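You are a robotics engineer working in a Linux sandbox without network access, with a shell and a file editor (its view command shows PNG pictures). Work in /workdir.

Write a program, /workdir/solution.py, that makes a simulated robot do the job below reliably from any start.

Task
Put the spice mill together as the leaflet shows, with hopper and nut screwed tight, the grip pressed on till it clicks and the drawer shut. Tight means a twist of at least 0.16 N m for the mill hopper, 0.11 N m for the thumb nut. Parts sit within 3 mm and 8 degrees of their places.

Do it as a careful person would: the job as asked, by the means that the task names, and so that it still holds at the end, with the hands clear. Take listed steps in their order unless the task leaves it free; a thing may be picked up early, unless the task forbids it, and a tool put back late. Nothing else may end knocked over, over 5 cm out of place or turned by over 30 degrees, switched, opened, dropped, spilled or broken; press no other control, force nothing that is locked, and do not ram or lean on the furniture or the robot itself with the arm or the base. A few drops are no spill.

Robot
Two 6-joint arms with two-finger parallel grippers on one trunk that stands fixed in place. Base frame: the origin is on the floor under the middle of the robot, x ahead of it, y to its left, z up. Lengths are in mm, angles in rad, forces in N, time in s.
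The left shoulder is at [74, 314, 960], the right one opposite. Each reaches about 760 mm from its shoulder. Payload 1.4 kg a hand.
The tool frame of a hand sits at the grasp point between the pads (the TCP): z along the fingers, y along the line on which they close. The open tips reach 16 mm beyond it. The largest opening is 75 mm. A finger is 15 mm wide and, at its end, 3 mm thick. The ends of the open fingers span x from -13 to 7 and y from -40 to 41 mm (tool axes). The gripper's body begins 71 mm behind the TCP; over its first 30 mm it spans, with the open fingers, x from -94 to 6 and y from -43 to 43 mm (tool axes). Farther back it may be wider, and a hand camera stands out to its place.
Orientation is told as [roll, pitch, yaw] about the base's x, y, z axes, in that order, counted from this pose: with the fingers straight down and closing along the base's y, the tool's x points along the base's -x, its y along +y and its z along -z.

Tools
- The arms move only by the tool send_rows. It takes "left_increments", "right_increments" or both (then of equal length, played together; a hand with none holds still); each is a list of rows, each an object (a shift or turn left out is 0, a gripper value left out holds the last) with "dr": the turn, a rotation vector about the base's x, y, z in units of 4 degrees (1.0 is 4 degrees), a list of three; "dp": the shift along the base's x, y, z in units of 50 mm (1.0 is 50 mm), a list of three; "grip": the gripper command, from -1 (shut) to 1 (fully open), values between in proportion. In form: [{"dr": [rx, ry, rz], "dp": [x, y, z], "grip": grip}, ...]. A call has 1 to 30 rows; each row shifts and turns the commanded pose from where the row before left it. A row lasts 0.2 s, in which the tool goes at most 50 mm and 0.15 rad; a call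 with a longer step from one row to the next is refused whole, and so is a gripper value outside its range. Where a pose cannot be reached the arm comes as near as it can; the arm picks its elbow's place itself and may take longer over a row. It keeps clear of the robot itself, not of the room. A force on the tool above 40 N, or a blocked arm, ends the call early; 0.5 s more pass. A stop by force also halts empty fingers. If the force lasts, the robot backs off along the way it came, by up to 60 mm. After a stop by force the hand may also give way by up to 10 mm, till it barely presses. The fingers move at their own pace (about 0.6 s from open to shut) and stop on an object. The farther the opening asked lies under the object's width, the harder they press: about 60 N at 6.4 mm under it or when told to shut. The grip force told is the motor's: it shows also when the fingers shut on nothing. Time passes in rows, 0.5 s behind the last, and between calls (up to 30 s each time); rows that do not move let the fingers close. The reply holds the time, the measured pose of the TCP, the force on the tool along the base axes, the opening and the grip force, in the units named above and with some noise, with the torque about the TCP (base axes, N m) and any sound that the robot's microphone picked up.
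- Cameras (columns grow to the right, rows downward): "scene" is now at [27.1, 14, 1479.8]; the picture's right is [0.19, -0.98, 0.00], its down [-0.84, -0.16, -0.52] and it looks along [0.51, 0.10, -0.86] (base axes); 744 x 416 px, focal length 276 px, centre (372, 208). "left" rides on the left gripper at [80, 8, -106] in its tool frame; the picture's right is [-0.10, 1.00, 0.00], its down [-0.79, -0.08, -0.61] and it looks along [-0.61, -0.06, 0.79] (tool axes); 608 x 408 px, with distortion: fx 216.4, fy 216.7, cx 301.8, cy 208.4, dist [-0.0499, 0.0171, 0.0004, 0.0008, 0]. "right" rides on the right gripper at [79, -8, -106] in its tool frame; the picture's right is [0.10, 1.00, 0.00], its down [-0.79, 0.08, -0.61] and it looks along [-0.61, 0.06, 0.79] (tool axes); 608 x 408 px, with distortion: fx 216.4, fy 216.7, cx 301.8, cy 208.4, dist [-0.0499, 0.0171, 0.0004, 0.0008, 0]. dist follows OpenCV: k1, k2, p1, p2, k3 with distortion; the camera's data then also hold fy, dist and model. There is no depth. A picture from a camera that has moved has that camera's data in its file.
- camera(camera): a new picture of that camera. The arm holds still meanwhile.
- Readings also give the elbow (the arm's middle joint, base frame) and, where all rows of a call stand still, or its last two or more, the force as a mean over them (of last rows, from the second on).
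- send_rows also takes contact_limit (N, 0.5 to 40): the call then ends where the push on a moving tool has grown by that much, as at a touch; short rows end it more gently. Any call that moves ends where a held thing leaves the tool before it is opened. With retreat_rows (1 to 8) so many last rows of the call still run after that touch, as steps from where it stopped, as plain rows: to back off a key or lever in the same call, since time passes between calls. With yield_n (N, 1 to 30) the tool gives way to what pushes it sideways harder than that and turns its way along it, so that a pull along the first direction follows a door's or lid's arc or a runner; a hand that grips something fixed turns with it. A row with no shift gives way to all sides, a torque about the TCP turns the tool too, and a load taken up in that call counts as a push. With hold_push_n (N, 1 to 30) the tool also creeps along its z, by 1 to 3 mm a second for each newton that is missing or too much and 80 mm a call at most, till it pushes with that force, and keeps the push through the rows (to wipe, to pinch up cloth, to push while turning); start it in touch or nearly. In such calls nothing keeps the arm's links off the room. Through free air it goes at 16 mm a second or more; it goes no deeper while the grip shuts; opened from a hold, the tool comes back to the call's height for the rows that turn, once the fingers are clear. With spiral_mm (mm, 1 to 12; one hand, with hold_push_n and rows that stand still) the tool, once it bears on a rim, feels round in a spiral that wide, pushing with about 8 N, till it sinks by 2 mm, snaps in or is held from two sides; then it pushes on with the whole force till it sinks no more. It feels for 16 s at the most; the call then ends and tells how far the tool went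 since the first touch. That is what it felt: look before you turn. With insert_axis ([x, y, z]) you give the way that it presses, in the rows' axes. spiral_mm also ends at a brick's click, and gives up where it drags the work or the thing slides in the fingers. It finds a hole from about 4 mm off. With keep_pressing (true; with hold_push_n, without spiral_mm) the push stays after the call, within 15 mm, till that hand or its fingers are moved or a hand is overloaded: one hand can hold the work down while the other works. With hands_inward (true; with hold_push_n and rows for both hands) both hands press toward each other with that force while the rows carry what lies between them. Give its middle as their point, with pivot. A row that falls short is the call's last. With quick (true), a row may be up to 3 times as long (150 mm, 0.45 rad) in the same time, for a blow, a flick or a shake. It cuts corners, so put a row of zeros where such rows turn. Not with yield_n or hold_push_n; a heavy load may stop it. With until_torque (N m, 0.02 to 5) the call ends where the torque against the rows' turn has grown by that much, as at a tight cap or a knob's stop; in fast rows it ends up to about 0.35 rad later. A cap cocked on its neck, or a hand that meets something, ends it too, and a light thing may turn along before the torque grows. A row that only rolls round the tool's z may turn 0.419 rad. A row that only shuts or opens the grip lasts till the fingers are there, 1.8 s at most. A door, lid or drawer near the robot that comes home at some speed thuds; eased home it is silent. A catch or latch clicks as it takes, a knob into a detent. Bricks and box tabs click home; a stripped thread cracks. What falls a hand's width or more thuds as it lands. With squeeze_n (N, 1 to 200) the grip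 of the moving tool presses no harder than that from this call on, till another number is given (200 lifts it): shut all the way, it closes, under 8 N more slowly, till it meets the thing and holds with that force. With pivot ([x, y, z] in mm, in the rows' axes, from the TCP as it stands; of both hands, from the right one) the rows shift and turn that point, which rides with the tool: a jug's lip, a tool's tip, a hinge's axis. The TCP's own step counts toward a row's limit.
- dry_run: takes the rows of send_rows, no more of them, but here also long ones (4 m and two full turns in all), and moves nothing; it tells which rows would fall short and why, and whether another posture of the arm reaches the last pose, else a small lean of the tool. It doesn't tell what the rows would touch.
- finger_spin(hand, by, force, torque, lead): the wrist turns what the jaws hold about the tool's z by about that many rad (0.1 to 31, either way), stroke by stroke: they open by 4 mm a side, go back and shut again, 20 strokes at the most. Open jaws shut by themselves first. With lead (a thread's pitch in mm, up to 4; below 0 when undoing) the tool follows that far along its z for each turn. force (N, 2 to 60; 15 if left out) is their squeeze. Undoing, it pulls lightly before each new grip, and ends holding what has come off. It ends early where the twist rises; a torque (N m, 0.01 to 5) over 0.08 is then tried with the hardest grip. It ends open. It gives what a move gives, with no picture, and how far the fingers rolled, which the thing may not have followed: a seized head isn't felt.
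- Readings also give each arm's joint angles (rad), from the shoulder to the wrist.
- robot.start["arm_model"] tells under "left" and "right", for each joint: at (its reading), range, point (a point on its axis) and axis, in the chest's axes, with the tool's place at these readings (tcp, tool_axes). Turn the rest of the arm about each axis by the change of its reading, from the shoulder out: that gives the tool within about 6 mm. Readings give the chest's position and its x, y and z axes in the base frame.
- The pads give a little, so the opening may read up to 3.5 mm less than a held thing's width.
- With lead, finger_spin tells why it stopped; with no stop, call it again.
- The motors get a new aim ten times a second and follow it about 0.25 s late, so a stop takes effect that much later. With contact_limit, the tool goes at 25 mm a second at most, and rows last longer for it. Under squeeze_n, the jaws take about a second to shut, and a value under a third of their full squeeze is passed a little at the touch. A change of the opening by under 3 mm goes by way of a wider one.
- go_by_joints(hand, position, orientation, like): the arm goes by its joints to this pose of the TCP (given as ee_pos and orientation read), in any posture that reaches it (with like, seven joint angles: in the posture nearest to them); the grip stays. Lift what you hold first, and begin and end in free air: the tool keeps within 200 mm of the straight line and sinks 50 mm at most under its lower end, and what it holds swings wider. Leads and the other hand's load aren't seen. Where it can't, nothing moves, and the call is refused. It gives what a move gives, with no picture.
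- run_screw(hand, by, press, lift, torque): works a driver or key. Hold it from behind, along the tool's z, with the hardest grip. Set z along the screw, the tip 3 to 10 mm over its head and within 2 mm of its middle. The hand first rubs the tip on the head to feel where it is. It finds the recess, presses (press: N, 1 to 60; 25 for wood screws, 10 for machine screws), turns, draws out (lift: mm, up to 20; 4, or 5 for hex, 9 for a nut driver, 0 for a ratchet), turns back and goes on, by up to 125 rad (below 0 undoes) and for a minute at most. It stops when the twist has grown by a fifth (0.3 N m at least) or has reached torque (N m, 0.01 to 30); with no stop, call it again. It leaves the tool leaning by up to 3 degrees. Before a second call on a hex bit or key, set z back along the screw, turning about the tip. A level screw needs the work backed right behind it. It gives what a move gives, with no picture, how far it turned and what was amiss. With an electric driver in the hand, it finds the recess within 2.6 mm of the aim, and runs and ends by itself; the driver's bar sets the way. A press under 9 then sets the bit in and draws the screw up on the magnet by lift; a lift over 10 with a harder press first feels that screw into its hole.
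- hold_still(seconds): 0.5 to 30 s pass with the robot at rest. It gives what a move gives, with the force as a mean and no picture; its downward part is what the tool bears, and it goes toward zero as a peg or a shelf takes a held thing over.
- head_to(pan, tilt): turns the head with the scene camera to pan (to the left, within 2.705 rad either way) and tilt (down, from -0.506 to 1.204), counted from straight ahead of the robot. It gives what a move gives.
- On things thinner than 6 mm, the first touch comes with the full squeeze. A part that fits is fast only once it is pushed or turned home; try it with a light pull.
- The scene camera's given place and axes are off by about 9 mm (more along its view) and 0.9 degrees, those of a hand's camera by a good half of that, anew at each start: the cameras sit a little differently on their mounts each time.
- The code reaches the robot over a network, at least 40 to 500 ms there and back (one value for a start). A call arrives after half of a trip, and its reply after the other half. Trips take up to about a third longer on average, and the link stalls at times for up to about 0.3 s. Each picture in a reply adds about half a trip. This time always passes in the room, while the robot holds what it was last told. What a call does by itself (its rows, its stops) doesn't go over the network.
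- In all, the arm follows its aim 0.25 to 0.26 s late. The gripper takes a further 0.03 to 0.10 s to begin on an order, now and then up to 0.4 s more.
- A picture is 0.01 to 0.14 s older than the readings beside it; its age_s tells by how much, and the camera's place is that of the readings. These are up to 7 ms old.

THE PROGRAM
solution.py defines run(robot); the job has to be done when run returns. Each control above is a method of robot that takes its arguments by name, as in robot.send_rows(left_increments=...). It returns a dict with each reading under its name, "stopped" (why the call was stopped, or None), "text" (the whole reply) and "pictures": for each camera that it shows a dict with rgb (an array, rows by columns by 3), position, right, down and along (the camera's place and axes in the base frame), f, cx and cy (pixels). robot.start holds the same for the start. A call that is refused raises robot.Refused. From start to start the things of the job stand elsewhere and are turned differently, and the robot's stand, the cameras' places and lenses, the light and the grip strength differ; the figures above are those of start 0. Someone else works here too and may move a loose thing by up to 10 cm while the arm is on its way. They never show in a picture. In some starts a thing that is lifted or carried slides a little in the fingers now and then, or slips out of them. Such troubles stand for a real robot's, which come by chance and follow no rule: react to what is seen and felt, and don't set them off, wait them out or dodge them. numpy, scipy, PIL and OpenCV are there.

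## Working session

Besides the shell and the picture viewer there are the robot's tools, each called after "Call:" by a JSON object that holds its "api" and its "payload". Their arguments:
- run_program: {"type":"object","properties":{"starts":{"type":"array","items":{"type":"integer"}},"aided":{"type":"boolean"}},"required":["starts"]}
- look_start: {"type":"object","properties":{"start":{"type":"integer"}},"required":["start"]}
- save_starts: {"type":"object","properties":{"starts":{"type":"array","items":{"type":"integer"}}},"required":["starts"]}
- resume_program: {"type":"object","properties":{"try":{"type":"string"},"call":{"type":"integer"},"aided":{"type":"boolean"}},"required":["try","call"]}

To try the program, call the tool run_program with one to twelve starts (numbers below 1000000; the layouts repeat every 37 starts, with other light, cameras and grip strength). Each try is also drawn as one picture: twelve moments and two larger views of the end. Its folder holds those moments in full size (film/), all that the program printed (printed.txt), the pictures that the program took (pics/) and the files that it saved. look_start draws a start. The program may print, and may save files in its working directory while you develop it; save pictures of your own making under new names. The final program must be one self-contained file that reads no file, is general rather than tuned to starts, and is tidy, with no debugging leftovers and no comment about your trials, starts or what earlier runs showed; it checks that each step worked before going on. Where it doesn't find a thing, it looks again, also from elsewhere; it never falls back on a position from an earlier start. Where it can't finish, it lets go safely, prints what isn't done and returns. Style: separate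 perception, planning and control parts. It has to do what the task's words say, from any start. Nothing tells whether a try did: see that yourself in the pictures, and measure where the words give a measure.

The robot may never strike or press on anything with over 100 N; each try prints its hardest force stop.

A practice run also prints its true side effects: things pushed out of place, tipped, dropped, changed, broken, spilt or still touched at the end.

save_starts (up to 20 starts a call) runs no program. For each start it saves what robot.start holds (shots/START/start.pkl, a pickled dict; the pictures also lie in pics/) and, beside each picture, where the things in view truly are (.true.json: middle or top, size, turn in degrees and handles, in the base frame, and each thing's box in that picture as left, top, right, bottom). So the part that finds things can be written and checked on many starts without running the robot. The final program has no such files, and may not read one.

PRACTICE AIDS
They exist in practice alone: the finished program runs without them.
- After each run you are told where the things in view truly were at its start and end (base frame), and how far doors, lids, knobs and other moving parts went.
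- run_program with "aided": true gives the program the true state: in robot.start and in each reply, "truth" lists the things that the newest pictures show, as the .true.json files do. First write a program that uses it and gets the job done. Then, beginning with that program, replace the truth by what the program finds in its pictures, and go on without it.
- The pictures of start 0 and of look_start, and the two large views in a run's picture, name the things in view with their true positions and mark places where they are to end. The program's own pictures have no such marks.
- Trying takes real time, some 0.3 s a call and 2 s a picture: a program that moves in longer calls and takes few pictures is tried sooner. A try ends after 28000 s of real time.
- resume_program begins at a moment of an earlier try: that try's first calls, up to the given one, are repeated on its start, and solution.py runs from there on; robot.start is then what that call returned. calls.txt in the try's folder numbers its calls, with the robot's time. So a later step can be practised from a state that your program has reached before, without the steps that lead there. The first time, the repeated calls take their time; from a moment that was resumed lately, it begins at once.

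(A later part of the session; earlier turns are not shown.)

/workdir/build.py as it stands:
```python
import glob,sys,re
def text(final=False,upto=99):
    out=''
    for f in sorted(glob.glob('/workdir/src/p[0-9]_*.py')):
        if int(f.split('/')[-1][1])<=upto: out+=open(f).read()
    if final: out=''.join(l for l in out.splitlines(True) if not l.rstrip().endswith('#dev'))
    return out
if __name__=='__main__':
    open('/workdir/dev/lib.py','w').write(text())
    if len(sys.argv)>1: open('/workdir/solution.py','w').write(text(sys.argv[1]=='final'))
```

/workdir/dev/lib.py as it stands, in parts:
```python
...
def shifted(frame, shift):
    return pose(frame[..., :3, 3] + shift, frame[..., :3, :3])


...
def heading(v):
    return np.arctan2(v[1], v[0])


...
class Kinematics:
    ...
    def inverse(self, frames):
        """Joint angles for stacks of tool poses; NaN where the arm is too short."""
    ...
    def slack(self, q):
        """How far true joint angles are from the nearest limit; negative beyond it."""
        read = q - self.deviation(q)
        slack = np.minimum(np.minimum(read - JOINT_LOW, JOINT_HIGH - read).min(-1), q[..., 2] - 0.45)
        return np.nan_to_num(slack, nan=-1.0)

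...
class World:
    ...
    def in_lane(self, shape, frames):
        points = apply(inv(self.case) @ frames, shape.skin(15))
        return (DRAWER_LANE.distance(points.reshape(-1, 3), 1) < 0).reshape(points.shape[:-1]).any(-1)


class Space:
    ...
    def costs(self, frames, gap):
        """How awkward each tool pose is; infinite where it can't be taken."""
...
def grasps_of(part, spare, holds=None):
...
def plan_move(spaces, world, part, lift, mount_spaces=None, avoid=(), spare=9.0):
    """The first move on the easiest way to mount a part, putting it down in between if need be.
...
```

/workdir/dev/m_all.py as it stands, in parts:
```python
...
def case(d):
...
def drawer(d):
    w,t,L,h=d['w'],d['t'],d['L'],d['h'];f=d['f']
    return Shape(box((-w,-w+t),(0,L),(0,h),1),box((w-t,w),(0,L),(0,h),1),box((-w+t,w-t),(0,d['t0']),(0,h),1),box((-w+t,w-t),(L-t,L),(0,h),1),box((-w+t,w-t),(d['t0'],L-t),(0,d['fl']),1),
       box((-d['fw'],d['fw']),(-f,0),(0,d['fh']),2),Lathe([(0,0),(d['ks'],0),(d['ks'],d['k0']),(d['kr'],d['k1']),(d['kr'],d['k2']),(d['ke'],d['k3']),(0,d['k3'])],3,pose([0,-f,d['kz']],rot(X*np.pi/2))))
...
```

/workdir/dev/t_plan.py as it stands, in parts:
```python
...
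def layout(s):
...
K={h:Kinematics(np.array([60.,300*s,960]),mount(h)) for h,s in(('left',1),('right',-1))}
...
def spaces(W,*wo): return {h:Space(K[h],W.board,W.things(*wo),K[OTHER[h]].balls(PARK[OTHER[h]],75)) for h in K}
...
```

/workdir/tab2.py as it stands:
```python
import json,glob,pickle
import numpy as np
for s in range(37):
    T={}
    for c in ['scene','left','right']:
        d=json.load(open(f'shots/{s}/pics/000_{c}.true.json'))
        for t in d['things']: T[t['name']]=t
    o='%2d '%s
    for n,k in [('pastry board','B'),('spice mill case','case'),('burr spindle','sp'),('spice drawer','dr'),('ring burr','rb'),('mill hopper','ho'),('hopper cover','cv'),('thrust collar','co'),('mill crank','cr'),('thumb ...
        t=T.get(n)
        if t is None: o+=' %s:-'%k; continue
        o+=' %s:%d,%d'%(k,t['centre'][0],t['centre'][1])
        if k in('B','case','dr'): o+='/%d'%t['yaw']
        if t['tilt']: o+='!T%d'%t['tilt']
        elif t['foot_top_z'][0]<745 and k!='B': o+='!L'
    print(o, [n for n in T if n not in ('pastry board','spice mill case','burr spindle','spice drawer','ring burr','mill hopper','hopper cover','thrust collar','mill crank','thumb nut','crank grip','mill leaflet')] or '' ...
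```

```bash
cd /workdir && cat src/p3_perception.py
```

```text
# ======================================================================================
# Perception
# ======================================================================================

# Each material's colour relative to the board: log brightness, redness and blueness,
# then the spread of these three.
PALETTE = {
    CREAM: (-0.05, 0.00, 0.00, 0.20, 0.025, 0.030),
    SLATE: (-0.33, -0.015, 0.03, 0.20, 0.025, 0.030),
    BLACK: (-1.55, -0.01, 0.06, 0.36, 0.040, 0.055),
    REDWOOD: (-1.15, 0.50, -0.25, 0.33, 0.070, 0.075),
    BEECH: (-0.70, 0.22, -0.34, 0.33, 0.050, 0.085),
    BRASS: (-1.05, 0.26, -1.00, 0.45, 0.085, 0.300),
    RED: (-1.10, 0.95, -0.07, 0.30, 0.190, 0.060),
    IRON: (-1.00, 0.01, -0.015, 0.28, 0.028, 0.038),
    STEEL: (-0.55, 0.02, -0.01, 0.20, 0.032, 0.038),
}


def colour_features(rgb, white):
    logs = np.log(rgb / white + 0.03)
    return np.stack([logs.mean(-1), logs[..., 0] - logs[..., 1], logs[..., 2] - logs[..., 1]], -1)


def camera_frame(picture):
    axes = np.array([picture["right"], picture["down"], picture["along"]], float).T
    return pose(picture["position"], Rotation.from_matrix(axes).as_matrix())


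class View:
    """A picture, the pose it was taken from, and the parts of the robot that stand in it."""

    def __init__(self, picture):
        self.rgb = np.asarray(picture["rgb"], np.float32)
        self.given = self.frame = camera_frame(picture)
        self.focal = np.array([picture["f"], picture.get("fy", picture["f"])])
        self.centre = np.array([picture["cx"], picture["cy"]])
        self.lens = np.array(picture.get("dist", np.zeros(5)), float)
        self.own_hand, self.balls = [], np.zeros((0, 4))
        self.white = self.likeness = self.plain = None

    def seen_from(self, frame):
        other = copy.copy(self)
        other.frame = frame
        return other

    def project(self, points):
        """Pixels of points in the camera's frame."""
        x, y = np.moveaxis(points[..., :2] / np.maximum(points[..., 2:], 1e-3), -1, 0)
        k1, k2, p1, p2, _ = self.lens
        r = x * x + y * y
        gain = 1 + r * (k1 + k2 * r)
        return self.centre + self.focal * np.stack([x * gain + 2 * p1 * x * y + p2 * (r + 2 * x * x),
                                                    y * gain + 2 * p2 * x * y + p1 * (r + 2 * y * y)], -1)

    def rays(self, pixels):
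        matrix = np.array([[self.focal[0], 0, self.centre[0]], [0, self.focal[1], self.centre[1]], Z])
        flat = cv2.undistortPoints(pixels.reshape(-1, 1, 2).astype(float), matrix, self.lens)[:, 0]
        return unit(np.c_[flat, np.ones(len(flat))])

    def inside(self, pixels, border=3):
        return ((pixels > border) & (pixels < np.array(self.rgb.shape[1::-1]) - 1 - border)).all(-1)

    def cast(self, things, rays):
        back = inv(self.frame)
        return cast([(shape, back @ frame) for shape, frame in things] + self.own_hand, rays)

    def open_to(self, points, others):
        """Which points, in the camera's frame, are in the picture with nothing before them."""
        seen = self.inside(self.project(points))
        rays, ranges = unit(points[seen]), norm(points[seen], axis=-1)
        clear = self.cast(others, rays)[0] > ranges
        for *centre, radius in self.balls:
            along = rays @ centre
            clear &= (np.dot(centre, centre) - along ** 2 > radius ** 2) | (along < 0) | (along > ranges)
        seen[seen] = clear
        return seen

    def free_for(self, shape, points, others):
        """Which points are open to view and not before something of this shape's colours."""
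        flat = points.reshape(-1, 3)
        behind = np.isin(self.cast(others, unit(flat))[2], shape.materials)
        return (self.open_to(flat, others) & ~behind).reshape(points.shape[:-1])

    @staticmethod
    def sample(image, pixels, method=cv2.INTER_LINEAR):
        grid = pixels.astype(np.float32).reshape(len(pixels), -1, 2)
        values = cv2.remap(image, grid, None, method, borderMode=cv2.BORDER_REPLICATE)
        return values.reshape(pixels.shape[:-1] + image.shape[2:])

    def balance(self, board, usual=None):
        """Takes the board as white, and rates every pixel's likeness to each material."""
        grid = np.mgrid[-160:161:10, -310:311:10, 0:1].reshape(3, -1).T
        points = apply(inv(self.frame) @ board, grid)
        pixels = self.project(points[self.open_to(points, [])])
        self.white = usual
        if len(pixels) > 150 or usual is None:
            colours = self.sample(self.rgb, pixels) if len(pixels) else self.rgb.reshape(-1, 3)
            ranked = colours[np.argsort(colours.sum(1))]
            self.white = np.median(ranked[len(ranked) * 6 // 10:], axis=0)
        features = colour_features(cv2.GaussianBlur(self.rgb, (0, 0), 0.6), self.white)
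        odds = np.full((len(PALETTE) + 1,) + features.shape[:2], 0.3, np.float32)
        for material, row in PALETTE.items():
            mean, spread = np.float32(row).reshape(2, 3)
            odds[material] = (1 + (((features - mean) / spread) ** 2).sum(-1) / 5) ** -4 / spread.prod()
        self.likeness = like = odds / odds.max(0)
        like[BLACK], like[IRON] = np.maximum(like[[BLACK, IRON]], 0.45 * like[[IRON, BLACK]])
        like[BRASS] = np.maximum(like[BRASS], 0.35 * like[BEECH])
        self.plain = like[[CREAM, SLATE, STEEL]].max(0)


def spread(shift, turn, axes=np.eye(3), lever=(0, 0, 0)):
    """Covariance of a step: shifts and turns along these axes, the turns about a point that
    lies `lever` short of the thing's middle."""
    mixing = np.kron(np.eye(2), axes)
    mixing[:3, 3:] = np.cross(axes.T, lever).T
    return mixing * np.r_[shift * np.ones(3), turn * np.ones(3)] ** 2 @ mixing.T


def outline(view, shape, frame, others):
    """Visible edge points of a thing: places in the camera's frame, pixels, normals in the
    picture, and the materials on both sides."""
    relative = inv(view.frame) @ frame
    pixel = norm(apply(relative, shape.middle)) / view.focal[0]
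    spacing = max(2.5 * pixel, shape.radius / 25)
    edges = [edge for solid in shape.solids for edge in solid.edges(inv(relative)[:3, 3], spacing)]
    points = apply(relative, np.vstack([edge[0] for edge in edges]))
    tangents = np.vstack([edge[1] for edge in edges]) @ relative[:3, :3].T
    things = [(shape, frame)] + others
    seen = view.open_to(points - 0.4 * unit(points), things)
    points, pixels = points[seen], view.project(points[seen])
    if not len(points):
        return points, pixels, pixels, np.zeros((2, 0), int)
    normals = unit(view.project(points + 0.1 * tangents[seen]) - pixels)[:, ::-1] * [1, -1]
    sides = view.cast(things, view.rays(np.vstack([pixels - 0.8 * normals, pixels + 0.8 * normals])))
    depth, facing, material, owner = (side.reshape(2, len(points), -1).squeeze(-1) if side.ndim == 1
                                      else side.reshape(2, -1, 3) for side in sides)
    depth = np.minimum(depth, 1e6)
    real = ((material[0] != material[1]) | ((facing[0] * facing[1]).sum(1) < 0.8)
            | (abs(depth[0] - depth[1]) > 4 + 3 * pixel)) & (owner == 0).any(0)
    real &= ~((owner > 0) & (depth < norm(points, axis=1) + 1)).any(0)
    real &= (owner[0] == owner[1]) | (material[0] != material[1])
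    return points[real], pixels[real], normals[real], material[:, real]


def edge_peaks(view, pixels, normals, materials, reach):
    """Along each normal: where the picture has edges, and how well each suits the materials."""
    steps = np.arange(-reach - 3, reach + 3.01, 0.5)
    line = pixels[:, None] + steps[:, None] * normals[:, None]
    aside = normals[:, None, ::-1] * [1, -1]
    profile = sum(view.sample(view.rgb, line + k * aside, cv2.INTER_CUBIC) for k in (-1, 0, 1)) / 3
    profile = ndimage.gaussian_filter1d(profile, 1.0, axis=1)
    slope = norm(profile[:, 2:] - profile[:, :-2], axis=2) / np.sqrt(3)
    before, here, after = slope[:, 3:-5], slope[:, 4:-4], slope[:, 5:-3]
    strength = (here / (0.04 * profile[:, 5:-5].mean(2) + 2.5)) ** 2
    weight = np.where((here > before) & (here >= after), strength / (1 + strength), 0)
    weight *= np.minimum(1, 2 * here / (here.max(1, keepdims=True) + 1e-6))
    width, height = np.array(view.rgb.shape[1::-1]) - 1
    columns, rows = np.moveaxis(np.clip(line.round().astype(int), 0, [width, height]), -1, 0)
    for material, part in zip(materials, (np.s_[:, 1:-9], np.s_[:, 9:-1])):
        like = view.likeness[material[:, None], rows, columns][part]
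        weight *= np.where(material[:, None] == UNKNOWN, 1, 0.3 + 0.7 * like)
    finer = 0.25 * (before - after) / np.minimum(before - 2 * here + after, -1e-6)
    return steps[5:-5] + np.clip(finer, -0.5, 0.5), weight


@dataclass
class Fit:
    """A thing's pose; `support` is the share of its edges that the pictures bear out."""
    frame: np.ndarray
    support: float = 0.0
    information: np.ndarray = None
    score: float = 0.0
    floor: float = None
    play: float = 0.0
    odds: float = 1.0


def refine(sights, frame, covariance, widths=(3, 2, 1.3, 0.9, 0.8), floor=None):
    """Draws a pose onto the edges in the pictures.  `sights` are (view, shape, other things);
    the pose keeps to its prior covariance and, if given, stays standing on the floor height."""
    start, prior, body = frame, np.linalg.inv(covariance + 1e-9 * np.eye(6)), sights[0][1]
    support, information = 0.0, np.zeros((6, 6))
    for width in widths:
        middle, found = apply(frame, body.middle), []
        for view, shape, others in sights:
            points, pixels, normals, materials = outline(view, shape, frame, others)
            if len(points):
                slope = np.stack([((view.project(points + 0.01 * axis) - pixels) * normals).sum(1)
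                                  for axis in view.frame[:3, :3]], 1) / 0.01
                found.append((np.c_[slope, np.cross(apply(view.frame, points) - middle, slope)],
                              *edge_peaks(view, pixels, normals, materials, int(2.5 * width + 1.5))))
        if sum(len(rows) for rows, _, _ in found) < 8:
            return Fit(frame, 0.0, np.zeros((6, 6)))
        rows, offsets, weights = (np.vstack(column) for column in zip(*found))
        held, pull = prior.copy(), -prior @ step_between(start, frame, apply(start, body.middle))
        if floor is not None:
            held[2, 2] += 0.5
            pull[2] += 0.5 * (floor - apply(frame, body.corners)[:, 2].min())
        step = np.zeros(6)
        for _ in range(6):
            near = weights * np.exp(-0.5 * ((offsets - (rows @ step)[:, None]) / width) ** 2)
            total = near.sum(1) + 1e-9
            trust = total / (total + 0.12)
            weighted = rows.T * trust / (3 * width ** 2)
            information = weighted @ rows
            step = np.linalg.solve(information + held, weighted @ ((near * offsets).sum(1) / total) + pull)
        frame, support = stepped(frame, step, middle), trust.mean()
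    return Fit(frame, support, information)


class Window:
    """A small upright picture cut out around a point, to be matched with drawings of a thing."""
    HALF, SLIDE = 20, 13

    def __init__(self, view, shape, point, others, slide=SLIDE):
        self.view, self.shape, self.slide = view, shape, slide
        self.point = apply(inv(view.frame), point)
        self.cell = shape.radius / (self.HALF - 3)
        axes = rot(swing(Z, unit(self.point)))
        down, right = np.mgrid[-self.HALF - slide:self.HALF + slide + 1,
                               -self.HALF - slide:self.HALF + slide + 1] * self.cell
        self.grid = self.point + right[..., None] * axes[:, 0] + down[..., None] * axes[:, 1]
        pixels = view.project(self.grid)
        self.like = {m: view.sample(view.likeness[m], pixels) for m in shape.materials}
        self.clear = view.free_for(shape, self.grid, others).astype(np.float32)
        foreign = 1 - view.sample(view.plain, pixels)
        self.any = np.max([*self.like.values(), 0.5 * foreign], axis=0) * self.clear

    def match(self, frame):
        """Overlap of the thing's drawing with its colours, and the pose slid to the best one."""
        size, inner = 2 * self.HALF + 1, slice(self.slide, self.slide + 2 * self.HALF + 1)
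        drawn = cast([(self.shape, inv(self.view.frame) @ frame)],
                     unit(self.grid[inner, inner].reshape(-1, 3)))[2].reshape(size, size)
        body = (drawn > 0).astype(np.float32)
        band = cv2.dilate(body, np.ones((7, 7), np.uint8)) - body

        def summed(image, mask):
            return cv2.matchTemplate(image, mask.astype(np.float32), cv2.TM_CCORR)

        inside = sum(summed(like * self.clear, drawn == m) for m, like in self.like.items())
        area = 0.8 * summed(self.clear, body) + 0.2 * body.sum()
        shares = inside / (area + summed(self.any, band) + 1)
        row, column = np.unravel_index(shares.argmax(), shares.shape)
        ray = unit(self.view.frame[:3, :3] @ self.grid[row + self.HALF, column + self.HALF])
        return shares[row, column], ray


def overlap(view, shape, frame, others, slide=1):
    """How well the picture's colours bear out a thing at this pose."""
    return max(Window(view, shape, apply(frame, shape.middle), others, slide).match(frame)[0], 0)


def rated(fit, view, shape, others):
    """The fit with its score, in which edges and colours count alike."""
    fit.score = fit.odds * np.sqrt(fit.support * overlap(view, shape, fit.frame, others))
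    return fit


def standing(shape, rotation, eye, ray, floor):
    """The pose with this rotation that stands on the floor and has its middle on the ray."""
    height = floor + ((shape.middle - shape.corners) @ rotation[2]).max()
    return pose(eye + ray * (height - eye[2]) / min(ray[2], -0.05) - rotation @ shape.middle, rotation)


def board_edge(board, point):
    """How far a point lies outside the board's nearest edge, and that edge's outward direction."""
    local = apply(inv(board), point)[:2]
    beyond = abs(local) - BOARD.high[:2]
    axis = beyond.argmax()
    return beyond[axis], board[:3, axis] * np.sign(local[axis])


def ways_to_lie(part, board, point):
    """Rotations in which a part may lie here: with the floor, the play in its tilt, and odds."""
    beyond, outward = board_edge(board, point)
    yaws = np.arange(24) * np.pi / 12
    upright = [np.eye(3)] if part.is_round else list(about(2, yaws))
    floor = BOARD_TOP if beyond < 0 else TABLE_TOP
    ways = [(rotation, floor, 0.004, 1.0) for rotation in upright]
    for roll in part.rolls:
        headings = yaws[:1] if part.is_round and roll == HEAD else yaws[::2]
        ways += [(about(2, yaw) @ about(0, roll), floor, 0.04, 0.9) for yaw in headings]
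    if -8 < beyond < part.shape.radius:
        tilts = (0.2, 0.45, 0.75) + part.rolls[:part.is_round] if part is not drawer else (0.18,)
        ways += [(rot(tilt * np.cross(Z, outward)) @ rotation, TABLE_TOP, 0.12, 0.96)
                 for tilt in tilts for rotation in upright]
        ways += [(rotation, TABLE_TOP + BOARD_TOP - floor, 0.004, 0.98) for rotation in upright]
    return ways


def blobs(view, shape, region, others, count):
    """Places in a region (frame, lowest and highest x and y) where the thing's main colour
    gathers in about the thing's size."""
    frame, low, high = region
    cell, height = max(3.0, shape.radius / 8), shape.middle[2] - 3
    grid = np.mgrid[low[0]:high[0]:cell, low[1]:high[1]:cell, height:height + 1][..., 0]
    grid = apply(frame, np.moveaxis(grid, 0, -1))
    points = apply(inv(view.frame), grid)
    clear, pixels = view.free_for(shape, points, others), view.project(points)
    like = view.sample(view.likeness[shape.colour], pixels) * clear
    size = 0.4 * np.prod(shape.high - shape.low) ** (1 / 3) / cell
    gathered = ndimage.gaussian_filter(like, size) - ndimage.gaussian_filter(like, 2.5 * size)
    peaks = (gathered == ndimage.maximum_filter(gathered, int(2 * size) + 1)) & clear
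    peaks &= gathered > max(0.03, 0.2 * gathered.max())
    return grid[peaks][np.argsort(-gathered[peaks])[:count]]


def rest_on_floor(view, shape, guess, others):
    """Draws a guess at how a thing lies onto the picture, and scores it."""
    fit = refine([(view, shape, others)], guess.frame, spread(6, (guess.play, guess.play, 0.2)),
                 floor=guess.floor)
    fit.floor, fit.play, fit.odds = guess.floor, guess.play, guess.odds
    return rated(fit, view, shape, others)


def detect(view, shape, ways, region, others, count):
    """Searches a region for a thing; `ways(point)` says how it may lie there."""
    eye, guesses = view.frame[:3, 3], []
    for point in blobs(view, shape, region, others, count):
        window, ray, here = Window(view, shape, point, others), unit(point - eye), []
        for rotation, floor, play, odds in ways(point):
            value, slid = window.match(standing(shape, rotation, eye, ray, floor))
            here.append(Fit(standing(shape, rotation, eye, slid, floor), score=value * odds,
                            floor=floor, play=play, odds=odds))
        here.sort(key=lambda guess: -guess.score)
        guesses += here[:5] + [guess for guess in here[5:] if guess.odds == 1][:1]
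    least = 0.72 * max((guess.score for guess in guesses), default=0)
    return [rest_on_floor(view, shape, guess, others) for guess in guesses if guess.score > least]


def visibility(view, shape, frame, others):
    """The share of a thing that is open to view."""
    return view.open_to(apply(inv(view.frame) @ frame, shape.skin(shape.radius / 2)), others).mean()


def locate(views, shape, ways, region, others, count=4):
    """The pose of a thing that all these views bear out best."""
    found = [fit for view in views for fit in detect(view, shape, ways, region, others, count)]
    distinct = []
    for fit in sorted(found, key=lambda fit: -fit.score):
        if len(distinct) < 7 and not any(alike(shape, fit.frame, other.frame) for other in distinct):
            distinct.append(fit)
    return max((confirmed(views, shape, fit, others) for fit in distinct),
               key=lambda fit: fit.score, default=Fit(None))


def alike(shape, a, b):
    middles = apply(np.array([a, b]), shape.middle[None])[:, 0]
    spin = 0 if len(shape.solids) == 1 else angle_between(a[:3, 0], b[:3, 0])
    return norm(middles[0] - middles[1]) < 6 and max(angle_between(a[:3, 2], b[:3, 2]), spin) < 0.15


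def confirmed(views, shape, guess, others):
    """The guess as the best-placed view has it, with the mean score of all that can see it."""
    middle = apply(guess.frame, shape.middle)
    weights = np.array([visibility(view, shape, guess.frame, others) ** 2 * view.focal[0]
                        / norm(middle - view.frame[:3, 3]) for view in views])
    order = [index for index in np.argsort(-weights)[:3] if weights[index] > 0.1]
    if not order:
        return Fit(None)
    best = rest_on_floor(views[order[0]], shape, guess, others)
    scores = [best.score]
    for view in (views[index] for index in order[1:]):
        fit = refine([(view, shape, others)], best.frame, spread(2, 0.02), (2, 1.3, 0.9))
        scores.append(best.odds * rated(fit, view, shape, others).score)
    best.score = np.average(scores, weights=weights[order])
    return best


def track(view, shape, frame, covariance, others, slide=Window.SLIDE):
    """Finds a thing whose pose is known to within a wide covariance."""
    middle, eye = apply(frame, shape.middle), view.frame[:3, 3]
    window = Window(view, shape, middle, others, slide)
    turns = np.linalg.cholesky(covariance[3:, 3:] + 1e-12 * np.eye(3)).T
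    ray = unit(middle - eye)
    steps = [np.r_[ray * np.sqrt(ray @ covariance[:3, :3] @ ray), 0, 0, 0]]
    steps += [np.r_[0, 0, 0, turn] for turn in turns if norm(turn) > 0.03]
    guesses = []
    for step in [np.zeros(6)] + [size * step for step in steps for size in (-1.3, 1.3)]:
        guess = stepped(frame, step, middle)
        value, slid = window.match(guess)
        guesses.append((value, shifted(guess, (slid - ray) * norm(middle + step[:3] - eye))))
    guesses.sort(key=lambda guess: -guess[0])
    fits = [refine([(view, shape, others)], guess, covariance, (4, 3, 3, 2, 1.3, 0.9, 0.8))
            for _, guess in guesses[:3]]
    return max((rated(fit, view, shape, others) for fit in fits), key=lambda fit: fit.score)


def find_fingers(views, gaps, mount):
    """The pose of the fingers in the camera's frame, from pictures with several openings."""
    cuff = [(Shape(box((-110, 20), (-80, 80), (-90, -41), BLACK)), np.eye(4))]
    sights = [(view.seen_from(mount), fingers(gap), cuff) for view, gap in zip(views, gaps)]
    for view, _, _ in sights:
        view.own_hand = []
    fit = refine(sights, np.eye(4), spread((4, 5, 6), 0.004), (7, 6, 5, 4, 3, 2, 1.5, 1, 0.8))
    return Sighting(sights[0][0], sights[0][1], fit)


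class Sighting:
    """A fit as the camera has it, with the weight that it deserves in the calibration."""

    def __init__(self, view, shape, fit, wobble=(0.7, 0.002)):
        self.given, self.middle, self.support = view.given, shape.middle, fit.support
        self.seen = inv(view.frame) @ fit.frame
        axes = np.kron(np.eye(2), view.frame[:3, :3])
        sharp = axes.T @ fit.information @ axes
        blur = spread(*wobble, lever=apply(self.seen, shape.middle))
        values, vectors = np.linalg.eigh(sharp @ np.linalg.inv(np.eye(6) + blur @ sharp))
        self.root = np.sqrt(np.maximum(values, 0))[:, None] * vectors.T

    def misfit(self, expected):
        return self.root @ step_between(expected, self.seen, apply(self.seen, self.middle))


class Calibration:
    """Finds joint errors, camera mounts and the places of case and board that best explain
    all sightings of them."""
    MOUNT, NECK, PLACE = [4, 5, 6] + [0.005] * 3, [7] * 3 + [0.012] * 3, [30, 30, 0.05]

    def __init__(self, arms, case, board):
        self.arms, self.first = arms, {"case": case, "board": board}
        self.places, self.head = dict(self.first), np.eye(4)
        self.sightings = []
        self.scale = np.concatenate([Kinematics.SPREAD, self.MOUNT] * 2 + [self.NECK] + [self.PLACE] * 2)
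        self.values = np.zeros(len(self.scale))

    def add(self, camera, thing, sighting):
        self.sightings.append((camera, thing, sighting))

    def adopt(self, values):
        blocks = iter(np.split(values * self.scale, np.cumsum([10, 6, 10, 6, 6, 3])))
        for arm in self.arms.values():
            arm.errors, step = next(blocks), next(blocks)
            arm.mount = stepped(arm.given_mount, step, arm.given_mount[:3, 3])
        self.head = stepped(np.eye(4), next(blocks), np.zeros(3))
        for (thing, frame), (x, y, yaw) in zip(self.first.items(), blocks):
            self.places[thing] = shifted(frame, [x, y, 0]) @ spun(yaw)

    def camera(self, name, given):
        """Where a camera truly is."""
        if name not in self.arms:
            return given @ self.head
        arm = self.arms[name]
        return arm.true_pose(given @ inv(arm.given_mount)) @ arm.mount

    def misfits(self, values):
        self.adopt(values)
        return np.concatenate([values] + [
            sighting.misfit(inv(self.arms[camera].mount) if thing == "fingers"
                            else inv(self.camera(camera, sighting.given)) @ self.places[thing])
            for camera, thing, sighting in self.sightings])

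    def solve(self, rounds=3):
        """Gauss-Newton steps in which sightings that disagree with the rest count for less."""
        count = len(self.values)
        for index in range(rounds):
            misfits = self.misfits(self.values)
            slopes = np.array([self.misfits(self.values + 1e-4 * nudge) - misfits
                               for nudge in np.eye(count)]).T / 1e-4
            step, weights = np.zeros(count), np.ones(len(misfits))
            for _ in range(6):
                step = np.linalg.lstsq(slopes * weights[:, None], -misfits * weights, rcond=None)[0]
                left = ((misfits + slopes @ step)[count:].reshape(-1, 6) ** 2).sum(1)
                weights[count:] = np.repeat((1 + left / 15) ** -0.5, 6)
            self.values = self.values + step
        return norm(self.misfits(self.values)[count:].reshape(-1, 6), axis=1)


def find_board(view):
    """The board is the bright rectangle of known size on the table."""
    cell = 4.0
    grid = np.moveaxis(np.mgrid[40:900:cell, -750:850:cell, BOARD_TOP:BOARD_TOP + 1][..., 0], 0, -1)
    bright = np.log(view.sample(view.rgb.mean(2), view.project(apply(inv(view.frame), grid))) + 10)
    slopes = np.array(np.gradient(ndimage.gaussian_filter(bright, 1.5)))
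    slopes /= norm(slopes, axis=0) + 0.01
    offsets = np.moveaxis(np.mgrid[-100:101, -100:101, 0:1][..., 0], 0, -1) * cell
    best = (-np.inf, None)
    for yaw in np.radians(np.arange(-30, 31, 1.5)):
        inside = (abs(offsets @ about(2, yaw))[..., :2] < BOARD.high[:2]).all(-1).astype(float)
        votes = sum(cv2.filter2D(slope, -1, kernel, borderType=cv2.BORDER_CONSTANT)
                    for slope, kernel in zip(slopes, np.gradient(inside)))
        if votes.max() > best[0]:
            best = (votes.max(), pose(grid.reshape(-1, 3)[votes.argmax()], about(2, yaw)))
    view.balance(best[1])
    return refine([(view, BOARD, [])], best[1], spread(10, 0.015), (4, 3, 2, 1.3, 0.9))


def find_table(view, board):
    """The lowest and highest x and y of the table top around the board, in the board's frame."""
    reach = np.arange(0, 260, 4.0)
    limits = np.zeros((2, 2))
    for axis, (end, sign) in itertools.product((0, 1), enumerate((-1, 1))):
        along, across = np.eye(3)[axis] * sign, np.eye(3)[1 - axis] * BOARD.high[1 - axis]
        strips = ((BOARD.high[axis] + reach)[:, None, None] * along
                  + np.linspace(-1, 1, 40)[:, None] * across + (TABLE_TOP - BOARD_TOP) * Z)
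        pixels = view.project(apply(inv(view.frame) @ board, strips))
        grey = view.sample(np.maximum(view.plain, view.likeness[IRON]), pixels).mean(1)
        limits[end, axis] = sign * (BOARD.high[axis] - 24 + reach[np.argmin(np.r_[grey[:-1] > 0.35, 0])])
    return limits[0], np.minimum(limits[1], [LEAFLET.low[0] + 40, np.inf])


def levelled(frame, height=BOARD_TOP):
    return pose([*frame[:2, 3], height], about(2, heading(frame[:3, 0])))
```

```bash
cd /workdir && cat dev/spy.py dev/t_plan.py dev/par.sh dev/ed.py dev/rp.py
```

```text
"""development logging only"""
import numpy as np,pickle,time,cv2
G=None;job=None;truth={};n=0;now=0;calls=0;last=None;LOG=[]
np.set_printoptions(precision=2,suppress=True,linewidth=200)
NM={'drawer':'spice drawer','ring burr':'ring burr','spindle':'burr spindle','hopper':'mill hopper','cover':'hopper cover','collar':'thrust collar','crank':'mill crank','thumb nut':'thumb nut','grip':'crank grip'}
def log(t,level=1):
    s='%4.0fs c%d #%d %s'%(now,calls,n-1,t)
    open('log.txt','a').write('%d %s\n'%(level,s))
def note(r):
    for t in r.get('truth') or []: truth[t['name']]=dict(t,pic=n)
def reply(body,r):
    global now,calls
    now=r['time'];calls+=1
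    if r['stopped'] and 'torque' not in r['stopped'] or r.get('heard'): log('STOP %s heard %s'%(r['stopped'],r.get('heard')))
    with open('calls.pkl','ab') as f: pickle.dump(dict(t=now,c=calls,**{h:dict(cmd=a.command,pose=a.read_pose,F=a.reading('ft_force'),M=a.reading('torque'),gap=a.gap,part=a.part and a.part.name) for h,a in body.arms.items()}),f)
    if now>LIMIT: abort('time')
LIMIT=1150;SETBACKS=4;aborted=False;setbacks=0
def abort(why):
    global aborted
    if not aborted: aborted=True;log('ABORT '+why);raise G['Impasse']('development limit: '+why)
def setback(s):
    global setbacks
    setbacks+=1;log('SETBACK %s'%s)
    if setbacks>=SETBACKS: abort('setbacks')
def picture(body,cam,r):
    global n,last,calls
    note(r);n+=1;calls+=1;last=r['pictures'][cam]
def view(body,cam,v):
    W=job.world
    d=dict(pic=last,cam=cam,frame=v.frame,balls=v.balls,white=v.white,gap=body.arms[cam].gap if cam!='scene' else None,truth=dict(truth),
      board=W.board,case=W.case,table=W.table,turn=W.crank_turn,loose={p.name:(f.frame,f.floor,f.play) for p,f in W.loose.items()},mounted={p.name:f for p,f in W.mounted.items()},
      arms={h:dict(pose=a.pose,mount=a.kin.mount,errors=a.kin.errors,given=a.kin.given_mount,base=a.kin.given_base,part=a.part and a.part.name,grasp=a.grasp,gap=a.gap) for h,a in body.arms.items()})
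    pickle.dump(d,open('view_%03d.pkl'%(n-1),'wb'))
def tw(W):
    T=truth.get('spice mill case')
    if T is None: return None
    return W.case@G['inv'](G['pose'](np.r_[T['centre'][:2],752],G['about'](2,np.radians(T['yaw'])))@G['pose']([0,5,0]))
def versus(W,p,F):
    t=truth.get(NM[p.name]);M=tw(W)
    if t is None or M is None: return ''
    e=G['apply'](F,p.shape.middle)-G['apply'](M,t['centre'])
    y='' if p.is_round else ' dyaw %.1f'%G['wrap'](np.degrees(G['heading'](F[:3,0])-G['heading'](M[:3,0]))-t['yaw'],360)
    return ' |true%s err %s tilt %s%s'%('' if t['pic']==n-1 else '(old)',e.round(1),t['tilt'],y)
def tilt(F): return np.degrees(np.arccos(np.clip(F[2,2],-1,1)))
def calibrated(body,W,mis):
    T=truth.get('spice mill case');log('calibrated max misfit %.1f mean %.1f case %s'%(mis.max(),mis.mean(),W.case[:3,3].round(1))+(' err %s'%(G['apply'](W.case,G['CASE'].middle)-T['centre']).round(1) if T else ''))
def found(W,p,f,tag):
    if f.frame is None: log('%s %s NONE'%(tag,p.name));return
    log('%s %s %.2f (%.2f) at %s tilt %.0f'%(tag,p.name,f.score,f.support,G['apply'](f.frame,p.shape.middle).round(),tilt(f.frame))+versus(W,p,f.frame))
def move(m):
    T=m.start@m.grasp.frame
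    log('MOVE %s %s %s hold %s pitch %.0f>%.0f gap %.0f cost %.1f to %s'%(m.part.name,m.arm,'mount' if m.mounts else 'ASIDE',m.grasp.hold.point,np.degrees(np.arctan2(-T[2,0],-T[2,2])),np.degrees(m.grasp.pitch),m.grasp.gap,m.cost,m.end[:3,3].round()))
def picked(W,a,miss): log('picked gap %.1f miss %s'%(a.gap,miss.round(1)))
def rel(a,A,B,p):
    c=a.pose[:3,1];h=G['unit'](np.cross(c,[0,0,1]));X=np.array([h,c,np.cross(h,c)]);s=G['step_between'](A,B,G['apply'](A,p.shape.middle))
    return '%s %s'%((X@s[:3]).round(1),np.degrees(X@s[3:]).round(1))
def held(W,a,E,f,s):
    p=a.part;log('held %.2f %s; wide %.2f %s'%(f.score,rel(a,E,f.frame,p),s.score,rel(a,E,s.frame,p))+versus(W,p,f.frame)+' own tilt %.1f'%tilt(f.frame))
def mill(W,a,f):
    s=G['step_between'](W.case,f.frame,G['apply'](W.case,[0,0,130]));log('mill %.2f %s %s'%(f.support,s[:3].round(1),np.degrees(s[3:]).round(2)))
def verified(W,p,f,off,t):
    T=truth.get(NM[p.name]);s=''
    if T: s=' |true foot %.1f (seat %.1f) tilt %s'%(T['foot_top_z'][0]-752,p.seat[2,3],T['tilt'])
    log('VERIFY %s %.2f off %s tilt %.1f'%(p.name,f.score,off.round(1),np.degrees(t))+s)
def end(j): import resource;log('END cpu %.0f rss %.0f'%(time.process_time(),resource.getrusage(resource.RUSAGE_SELF).ru_maxrss/1e3))
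from data import *
import json,sys
from m_fing import mount
def layout(s):
    T={}
    for c in ['scene','left','right']:
        for t in json.load(open(f'/workdir/shots/{s}/pics/000_{c}.true.json'))['things']: T[t['name']]=t
    W=World();sp=T['burr spindle']['centre'];W.board=pose([sp[0]-90,sp[1]-160,752]);c=T['spice mill case']
    W.case=pose(np.r_[c['centre'][:2],752],about(2,np.radians(c['yaw'])))@pose([0,5,0])
    for n,p in NAMES.items():
        t=T[n];R=about(2,np.radians(t['yaw']));c=np.array(t['centre']);a=np.radians(t['tilt'])
        if t['tilt']>70: R=R@about(0,a)
        elif a: R=rot(a*np.cross(Z,board_edge(W.board,c)[1]))@R
        F=pose(c-R@p.shape.middle,R)
        if not a: F[2,3]=t['foot_top_z'][0]
        W.loose[p]=Fit(F)
    return W
K={h:Kinematics(np.array([60.,300*s,960]),mount(h)) for h,s in(('left',1),('right',-1))}
PARK={h:K[h].inverse(tool([220,500*s,1010])) for h,s in(('left',1),('right',-1))}
OTHER={'left':'right','right':'left'}
def spaces(W,*wo): return {h:Space(K[h],W.board,W.things(*wo),K[OTHER[h]].balls(PARK[OTHER[h]],75)) for h in K}
def desc(m):
    T=m.start@m.grasp.frame
    return '%s%s(p%.0f>%.0f c%.1f)'%(m.arm[0].upper(),'' if m.mounts else '*',np.degrees(np.arctan2(-T[2,0],-T[2,2])),np.degrees(m.grasp.pitch),m.cost)
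def routes(W,p,m):
    S=spaces(W)[m.arm];k=K[m.arm];a=k.inverse(shifted(m.start,HOVER*Z)@m.grasp.frame)
    r=S.route(PARK[m.arm],a,m.grasp.gap);S=spaces(W,p)[m.arm]
    b=k.inverse(shifted(m.end,(p.entry+30 if m.mounts and p is not drawer else HOVER)*Z)@m.grasp.frame)
    r2=S.route(a,b,m.grasp.hold.width,apply(inv(m.grasp.frame),p.shape.skin(15)))
    return ''.join('X' if x is None else str(len(x)) for x in(r,r2))
if __name__=='__main__':
  L=range(37) if len(sys.argv)<3 else map(int,sys.argv[2:])
  for s in list(L)[int(sys.argv[1])::2]:
    W=layout(s);o='%2d'%s;t=time.time()
    for p in PARTS[1:]:
        if W.in_lane(p.shape,W.loose[p].frame):
            m=plan_move(spaces(W,p),W,p,HOVER) or plan_move(spaces(W,p),W,p,HOVER,spare=4.5);o+=' aside:'+p.name[:3]+(desc(m) if m else '!!!')
            if m: W.loose[p]=Fit(m.end)
    for p in PARTS:
        o+=' '+p.name[:3]+':';S=spaces(W,p);G=S
        if p is crank: W.crank_turn=plan_crank_turn(S,W);o+='<%.0f>'%np.degrees(W.crank_turn)
        if p is nut:
            room,h,F,sp=plan_steadying(S,W.case@W.mounted[crank]);o+='[%s %.0f]'%(h,room);G={h:sp} if h else S
        for k in range(4):
            m=plan_move(S,W,p,HOVER,G)
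            if not m: m=plan_move(S,W,p,HOVER,G,spare=4.5);o+='n'
            if not m: o+='!!!';break
            o+=desc(m)+routes(W,p,m)
            if m.mounts: break
            F=m.end
            if abs(angle_between(F[:3,2],Z)-SIDE-0.2)<0.01: F=canonical(p,F);F=F@pose(rotation=about(0,-0.2*np.sign(F[2,1])))
            W.loose[p]=Fit(F)
        del W.loose[p];W.mounted[p]=W.seat(p)
        if p is drawer:
            S=spaces(W,p);way=drawer_way(W.case,1)@m.grasp.frame;fr=np.isfinite(S[m.arm].costs(way,75));out=88-(24,36,50)[int(fr[7])+int(fr[7:].all())];o+=' out%d'%out
            for k in range(3):
                h,g,out=plan_shutting(S,W.case,out)
                if h is None: o+=' shut!!!';break
                o+=' %s(s%.0f p%.0f)>%.0f'%(h[0],np.degrees(heading(-g.frame[:3,0])),np.degrees(g.pitch),out)
                if not out: break
            o+=' push'
            if os.environ.get('DR'): break
    print(o if '!' in o or 'X' in o or '<0>' not in o or len(sys.argv)>2 else o[:o.index('push')],'%.0fs'%(time.time()-t),flush=True)
cd /workdir; python3 build.py; cd dev; export OMP_NUM_THREADS=1 OPENBLAS_NUM_THREADS=1
f=$1; shift
python3 $f 0 "$@" > o1.txt 2>&1 &
python3 $f 1 "$@" > o2.txt 2>&1
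wait; cat o1.txt o2.txt
P1,P2,P3,P4,P5,P6=['/workdir/src/'+n for n in('p1_math.py','p2_models.py','p3_perception.py','p4_planning.py','p5_control.py','p6_job.py')]
def sub(path,a,b,count=1):
    s=open(path).read()
    assert a in s,(path,a[:60])
    open(path,'w').write(s.replace(a,b,count))
def cut(path,start,end,new):
    s=open(path).read();i=s.index(start);j=s.index(end,i) if end else len(s)
    open(path,'w').write(s[:i]+new+s[j:])
"""offline replay of view_NNN.pkl"""
from lib import *
import lib,pickle,glob,os,time
from sv import tile
from data import draw,label,NAMES
np.set_printoptions(precision=2,suppress=True,linewidth=170)
BY={p.name:p for p in PARTS}
def rundir(run): return glob.glob(f'/workdir/runs/{run}*')[0] if '_' not in run else f'/workdir/runs/{run}'
def get(run,i):
    d=pickle.load(open(f'{rundir(run)}/view_{i:03d}.pkl','rb'))
    v=View(d['pic']);v.frame=d['frame'];v.balls=d['balls']
    if d['cam']!='scene': v.own_hand=[(hand_shape(round(d['gap'])),inv(d['arms'][d['cam']]['mount']))]
    W=World();W.board,W.case,W.table,W.crank_turn=d['board'],d['case'],d['table'],d['turn']
    W.loose={BY[n]:Fit(f[0],floor=f[1],play=f[2]) for n,f in d['loose'].items()};W.mounted={BY[n]:f for n,f in d['mounted'].items()}
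    v.balance(W.board,d['white'])
    return v,W,d
def held(d):
    return [(BY[a['part']].shape,a['pose']@inv(a['grasp'])) for a in d['arms'].values() if a['part']]
if __name__=='__main__':
    import sys
    # rp.py out cols size mode run:idx,...   mode: full | mill | raw
    out,cols,size,mode=sys.argv[1],int(sys.argv[2]),int(sys.argv[3]),sys.argv[4];ims=[]
    for a in sys.argv[5:]:
        run,idx=a.split(':')
        for t in idx.split(','):
            for i in range(int(t.split('-')[0]),int(t.split('-')[-1])+1):
                v,W,d=get(run,i)
                th=[t for t in W.things() if t[0] is not LEAFLET]+held(d)
                if mode=='raw': im=draw(v,[],size,False)
                elif mode=='full': im=draw(v,th,size,False)
                elif mode=='mill': im=draw(v,[(CASE,W.case)]+[(p.shape,W.case@f) for p,f in W.mounted.items()]+held(d),size)
                elif mode=='held': im=draw(v,held(d),size,pad=25)
                else: im=draw(v,[(BY[mode].shape,W.loose[BY[mode]].frame)],size,pad=30)
                ims.append(label(im,f'{run} {i} {d["cam"]}'))
    tile(ims,cols,out)
```

```bash
cd /workdir && python3 tab2.py | sed -n '1,3p;12,13p;18,19p' | cut -c1-400; cat > dev/t_knob.py <<'EOF'
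from t_plan import *
import sys
for s in map(int,sys.argv[1:]):
    W=layout(s);print(s,'case',W.case[:3,3],np.degrees(heading(W.case[:3,0])))
    for p in PARTS[1:]:
        if W.in_lane(p.shape,W.loose[p].frame):
            m=plan_move(spaces(W,p),W,p,HOVER) or plan_move(spaces(W,p),W,p,HOVER,spare=4.5);W.loose[p]=Fit(m.end)
    del W.loose[drawer];S=spaces(W,drawer)
    outs=np.array([64,52,38,25,12,0])
    fr=W.case@shifted(drawer.seat,-outs[:,None]*Y)
    for h in S:
        for g in grasps_of(drawer,8,KNOB):
            c=S[h].costs(fr@g.frame,g.gap);q=K[h].inverse(fr@g.frame)
            if np.isfinite(c).any(): print(h,'spin %.0f pitch %.0f'%(np.degrees(heading(-g.frame[:3,0])),np.degrees(g.pitch)),c.round(1),K[h].slack(q).round(2))
    print([(round(np.degrees(heading(-g.frame[:3,0]))),round(np.degrees(g.pitch))) for g in grasps_of(drawer,8,KNOB)])
EOF
cd dev && python3 t_knob.py 11 17
```

```text
 0  B:- case:469,102/-90 sp:514,262 dr:375,-104/106 rb:568,323 ho:397,443!T16 cv:573,419 co:273,277 cr:427,-213 nu:500,-77 gr:585,-146 
 1  B:424,173/-90 case:469,173/-90 sp:514,333 dr:340,23/-90 rb:424,320 ho:435,429 cv:321,482 co:361,301 cr:507,-33 nu:346,238 gr:310,-142 
 2  B:466,-77/-89 case:511,-76/-89 sp:554,84 dr:357,-409/-40!T13 rb:349,216 ho:433,104 cv:356,-29 co:471,181 cr:576,-267 nu:343,-117 gr:464,-304 
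11  B:458,134/-90 case:417,16/61 sp:548,294 dr:540,-194/148!T10 rb:530,363 ho:403,449 cv:428,240 co:360,127 cr:625,-98 nu:401,-149 gr:318,-120 
12  B:424,31/-90 case:469,31/-90 sp:514,191 dr:335,-100/71 rb:416,243 ho:344,338 cv:463,375!T15 co:314,157 cr:393,-314!T11 nu:288,-176 gr:497,-274 
17  B:393,207/-90 case:438,207/-90 sp:483,367 dr:316,59/-173 rb:522,475 ho:390,520 cv:276,446 co:261,139 cr:527,26 nu:458,-149!T180 gr:292,256 
18  B:424,31/-90 case:469,31/-90 sp:514,191 dr:363,-120/-45 rb:361,373!T18 ho:556,344 cv:326,138 co:281,320 cr:521,-168 nu:363,-252 gr:402,-321!L 
11 case [412.63  18.42 752.  ] 61.0
right spin -107 pitch 0 [inf inf inf inf 0.7 2.1] [-1.   -1.   -1.   -0.03  0.14  0.25]
[(-90, -180), (90, 30), (90, 45), (90, 60), (90, 75), (90, 90), (-90, 105), (-90, 120), (-90, 135), (-90, 150), (-90, 165), (90, -150), (90, -135), (90, -120), (90, -105), (-90, -90), (-90, -75), (-90, -60), (-90, -45), (-90, -30), (-90, -15), (-90, 0), (-107, -180), (73, 45), (73, 60), (73, 75), (73, 90), (-107, 105), (-107, 120), (-107, 135), (-107, 150), (-107, 165), (73, -135), (73, -120), (73, -105), (-107, -90), (-107, -75), (-107, -60), (-107, -45), (-107, -30), (-107, -15), (-107, 0), (-73, -180), (107, 45), (107, 60), (107, 75), (107, 90), (-73, 105), (-73, 120), (-73, 135), (-73, 150), (-73, 165), (107, -135), (107, -120), (107, -105), (-73, -90), (-73, -75), (-73, -60), (-73, -45), (-73, -30), (-73, -15), (-73, 0)]
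17 case [443. 207. 752.] -90.0
left spin 90 pitch 30 [inf inf inf 0.1 0.2 inf] [0.36 0.4  0.45 0.5  0.55 0.59]
left spin 90 pitch 45 [inf inf inf inf 0.2 0.2] [0.12 0.16 0.2  0.25 0.29 0.33]
left spin 73 pitch 45 [inf inf inf 1.6 0.2 0.8] [0.07 0.11 0.16 0.21 0.26 0.3 ]
left spin 107 pitch 45 [inf inf inf 1.5 0.1 0.8] [0.25 0.28 0.32 0.36 0.4  0.44]
right spin 90 pitch 45 [inf inf inf inf 0.4 0.7] [0.36 0.33 0.29 0.25 0.19 0.13]
right spin -90 pitch -30 [inf inf 1.  0.8 1.  1.2] [0.23 0.2  0.17 0.14 0.12 0.09]
right spin -90 pitch -15 [1.3 inf inf inf inf inf] [ 0.09  0.01 -0.17 -1.   -1.   -1.  ]
right spin 107 pitch 45 [inf inf inf 1.4 0.1 0.7] [0.77 0.75 0.72 0.69 0.65 0.61]
[(-90, -180), (90, 30), (90, 45), (90, 60), (90, 75), (90, 90), (-90, 105), (-90, 120), (-90, 135), (-90, 150), (-90, 165), (90, -150), (90, -135), (90, -120), (90, -105), (-90, -90), (-90, -75), (-90, -60), (-90, -45), (-90, -30), (-90, -15), (-90, 0), (-107, -180), (73, 45), (73, 60), (73, 75), (73, 90), (-107, 105), (-107, 120), (-107, 135), (-107, 150), (-107, 165), (73, -135), (73, -120), (73, -105), (-107, -90), (-107, -75), (-107, -60), (-107, -45), (-107, -30), (-107, -15), (-107, 0), (-73, -180), (107, 45), (107, 60), (107, 75), (107, 90), (-73, 105), (-73, 120), (-73, 135), (-73, 150), (-73, 165), (107, -135), (107, -120), (107, -105), (-73, -90), (-73, -75), (-73, -60), (-73, -45), (-73, -30), (-73, -15), (-73, 0)]
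```

```bash
cd /workdir/dev && sed -i 's/grasps_of(drawer,8,KNOB):/grasps_of(drawer,8,drawer.holds[:1]+drawer.holds[4:5]):/; s/print(h,.spin/print(h,g.hold.point,'"'"'spin/; /print(\[(round/d' t_knob.py && python3 t_knob.py 11 17; DR=1 bash par.sh t_plan.py 11 17 3 19 9
```

```text
11 case [412.63  18.42 752.  ] 61.0
left (0, 10, 26) spin -90 pitch 15 [inf 1.1 2.2 inf inf inf] [-1.    0.07  0.31  0.46  0.59  0.69]
right (0, 10, 26) spin 90 pitch 0 [3.8 inf inf inf inf inf] [0.04 0.06 0.09 0.11 0.14 0.16]
right (0, 10, 26) spin -90 pitch 0 [inf inf inf 2.9 inf inf] [-1.   -1.   -0.08  0.11  0.22  0.31]
right (0, 10, 26) spin -90 pitch 15 [0.2 0.2 2.3 inf inf inf] [0.31 0.38 0.45 0.51 0.56 0.58]
right (0, -2, 38) spin -0 pitch 15 [0.1 0.1 0.4 inf inf inf] [0.31 0.39 0.47 0.53 0.59 0.64]
right (0, -2, 38) spin -0 pitch 30 [0.  0.1 0.6 inf inf inf] [0.85 0.9  0.95 1.   1.04 1.08]
right (0, -2, 38) spin -0 pitch 45 [0.  0.1 0.7 inf inf inf] [1.09 1.11 1.12 1.14 1.15 1.15]
right (0, -2, 38) spin -0 pitch 60 [0.4 inf inf inf inf inf] [0.94 0.96 0.98 0.98 0.94 0.91]
17 case [443. 207. 752.] -90.0
left (0, 10, 26) spin 90 pitch 0 [2.1 inf inf inf inf inf] [0.89 0.87 0.84 0.81 0.79 0.76]
left (0, 10, 26) spin 90 pitch 15 [0.1 1.8 inf inf inf inf] [0.75 0.8  0.85 0.91 0.97 1.02]
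left (0, 10, 26) spin 90 pitch 30 [0.5 0.1 1.  inf inf inf] [0.48 0.53 0.58 0.63 0.68 0.73]
left (0, 10, 26) spin 90 pitch 45 [inf 0.3 0.1 inf inf inf] [0.24 0.28 0.33 0.37 0.42 0.47]
left (0, 10, 26) spin 90 pitch 60 [inf 1.2 inf inf inf inf] [0.04 0.08 0.13 0.17 0.22 0.26]
left (0, -2, 38) spin -0 pitch -30 [0.1 0.4 inf inf inf inf] [0.57 0.56 0.54 0.52 0.5  0.49]
left (0, -2, 38) spin -0 pitch -15 [0.1 0.1 0.5 inf inf inf] [0.75 0.73 0.72 0.7  0.68 0.66]
left (0, -2, 38) spin -0 pitch 0 [0.1 0.1 0.3 inf inf inf] [0.88 0.87 0.85 0.83 0.81 0.79]
left (0, -2, 38) spin -0 pitch 15 [0.2 0.2 0.5 inf inf inf] [0.78 0.81 0.8  0.78 0.77 0.76]
left (0, -2, 38) spin -0 pitch 30 [0.2 0.2 0.8 inf inf inf] [0.67 0.66 0.66 0.65 0.64 0.64]
left (0, -2, 38) spin -0 pitch 45 [0.3 0.4 1.  inf inf inf] [0.48 0.48 0.48 0.48 0.48 0.48]
left (0, -2, 38) spin 180 pitch -30 [0.2 0.5 inf inf inf inf] [0.63 0.63 0.62 0.62 0.61 0.61]
left (0, -2, 38) spin 180 pitch -15 [0.3 0.3 0.7 inf inf inf] [0.47 0.47 0.47 0.47 0.47 0.47]
left (0, -2, 38) spin 180 pitch 0 [0.4 0.4 0.6 inf inf inf] [0.31 0.31 0.32 0.33 0.33 0.34]
left (0, -2, 38) spin 180 pitch 15 [0.9 0.9 1.1 inf inf inf] [0.13 0.14 0.16 0.17 0.18 0.19]
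right (0, 10, 26) spin 90 pitch 45 [inf 0.5 0.6 inf inf inf] [ 0.26  0.21  0.15  0.06 -0.07 -1.  ]
right (0, 10, 26) spin 90 pitch 60 [inf 0.4 inf inf inf inf] [0.53 0.51 0.49 0.46 0.43 0.39]
right (0, 10, 26) spin -90 pitch -45 [inf inf inf 2.4 inf inf] [0.16 0.13 0.09 0.06 0.03 0.01]
right (0, 10, 26) spin -90 pitch -30 [0.8 0.9 1.1 1.8 inf inf] [ 0.15  0.13  0.1   0.08 -0.   -0.18]
right (0, -2, 38) spin 180 pitch 30 [0.  0.1 0.7 inf inf inf] [ 0.47  0.4   0.3   0.19  0.02 -1.  ]
right (0, -2, 38) spin 180 pitch 45 [0.  0.1 0.7 inf inf inf] [0.94 0.89 0.83 0.77 0.7  0.63]
right (0, -2, 38) spin 180 pitch 60 [0.  0.6 inf inf inf inf] [1.01 1.   0.98 0.96 0.94 0.93]
11 dra:R*(p24>15 c13.0)11R(p30>30 c8.2)11 out52 shut!!! push 3s
 3 dra:L(p15>15 c3.0)22 out52 r(s-107 p0)>0 push 2s
 9 aside:griR*(p30>30 c3.1) dra:R(p15>15 c0.7)11 out38 r(s-90 p-15)>0 push 1s
17 aside:colL*(p30>30 c3.5) aside:griL*(p30>30 c3.4) dra:L(p15>15 c1.5)22 out52 shut!!! push 2s
19 aside:griR*(p45>45 c4.1) dra:R(p15>15 c3.2)12 out64 r(s-90 p0)>0 push 2s
```

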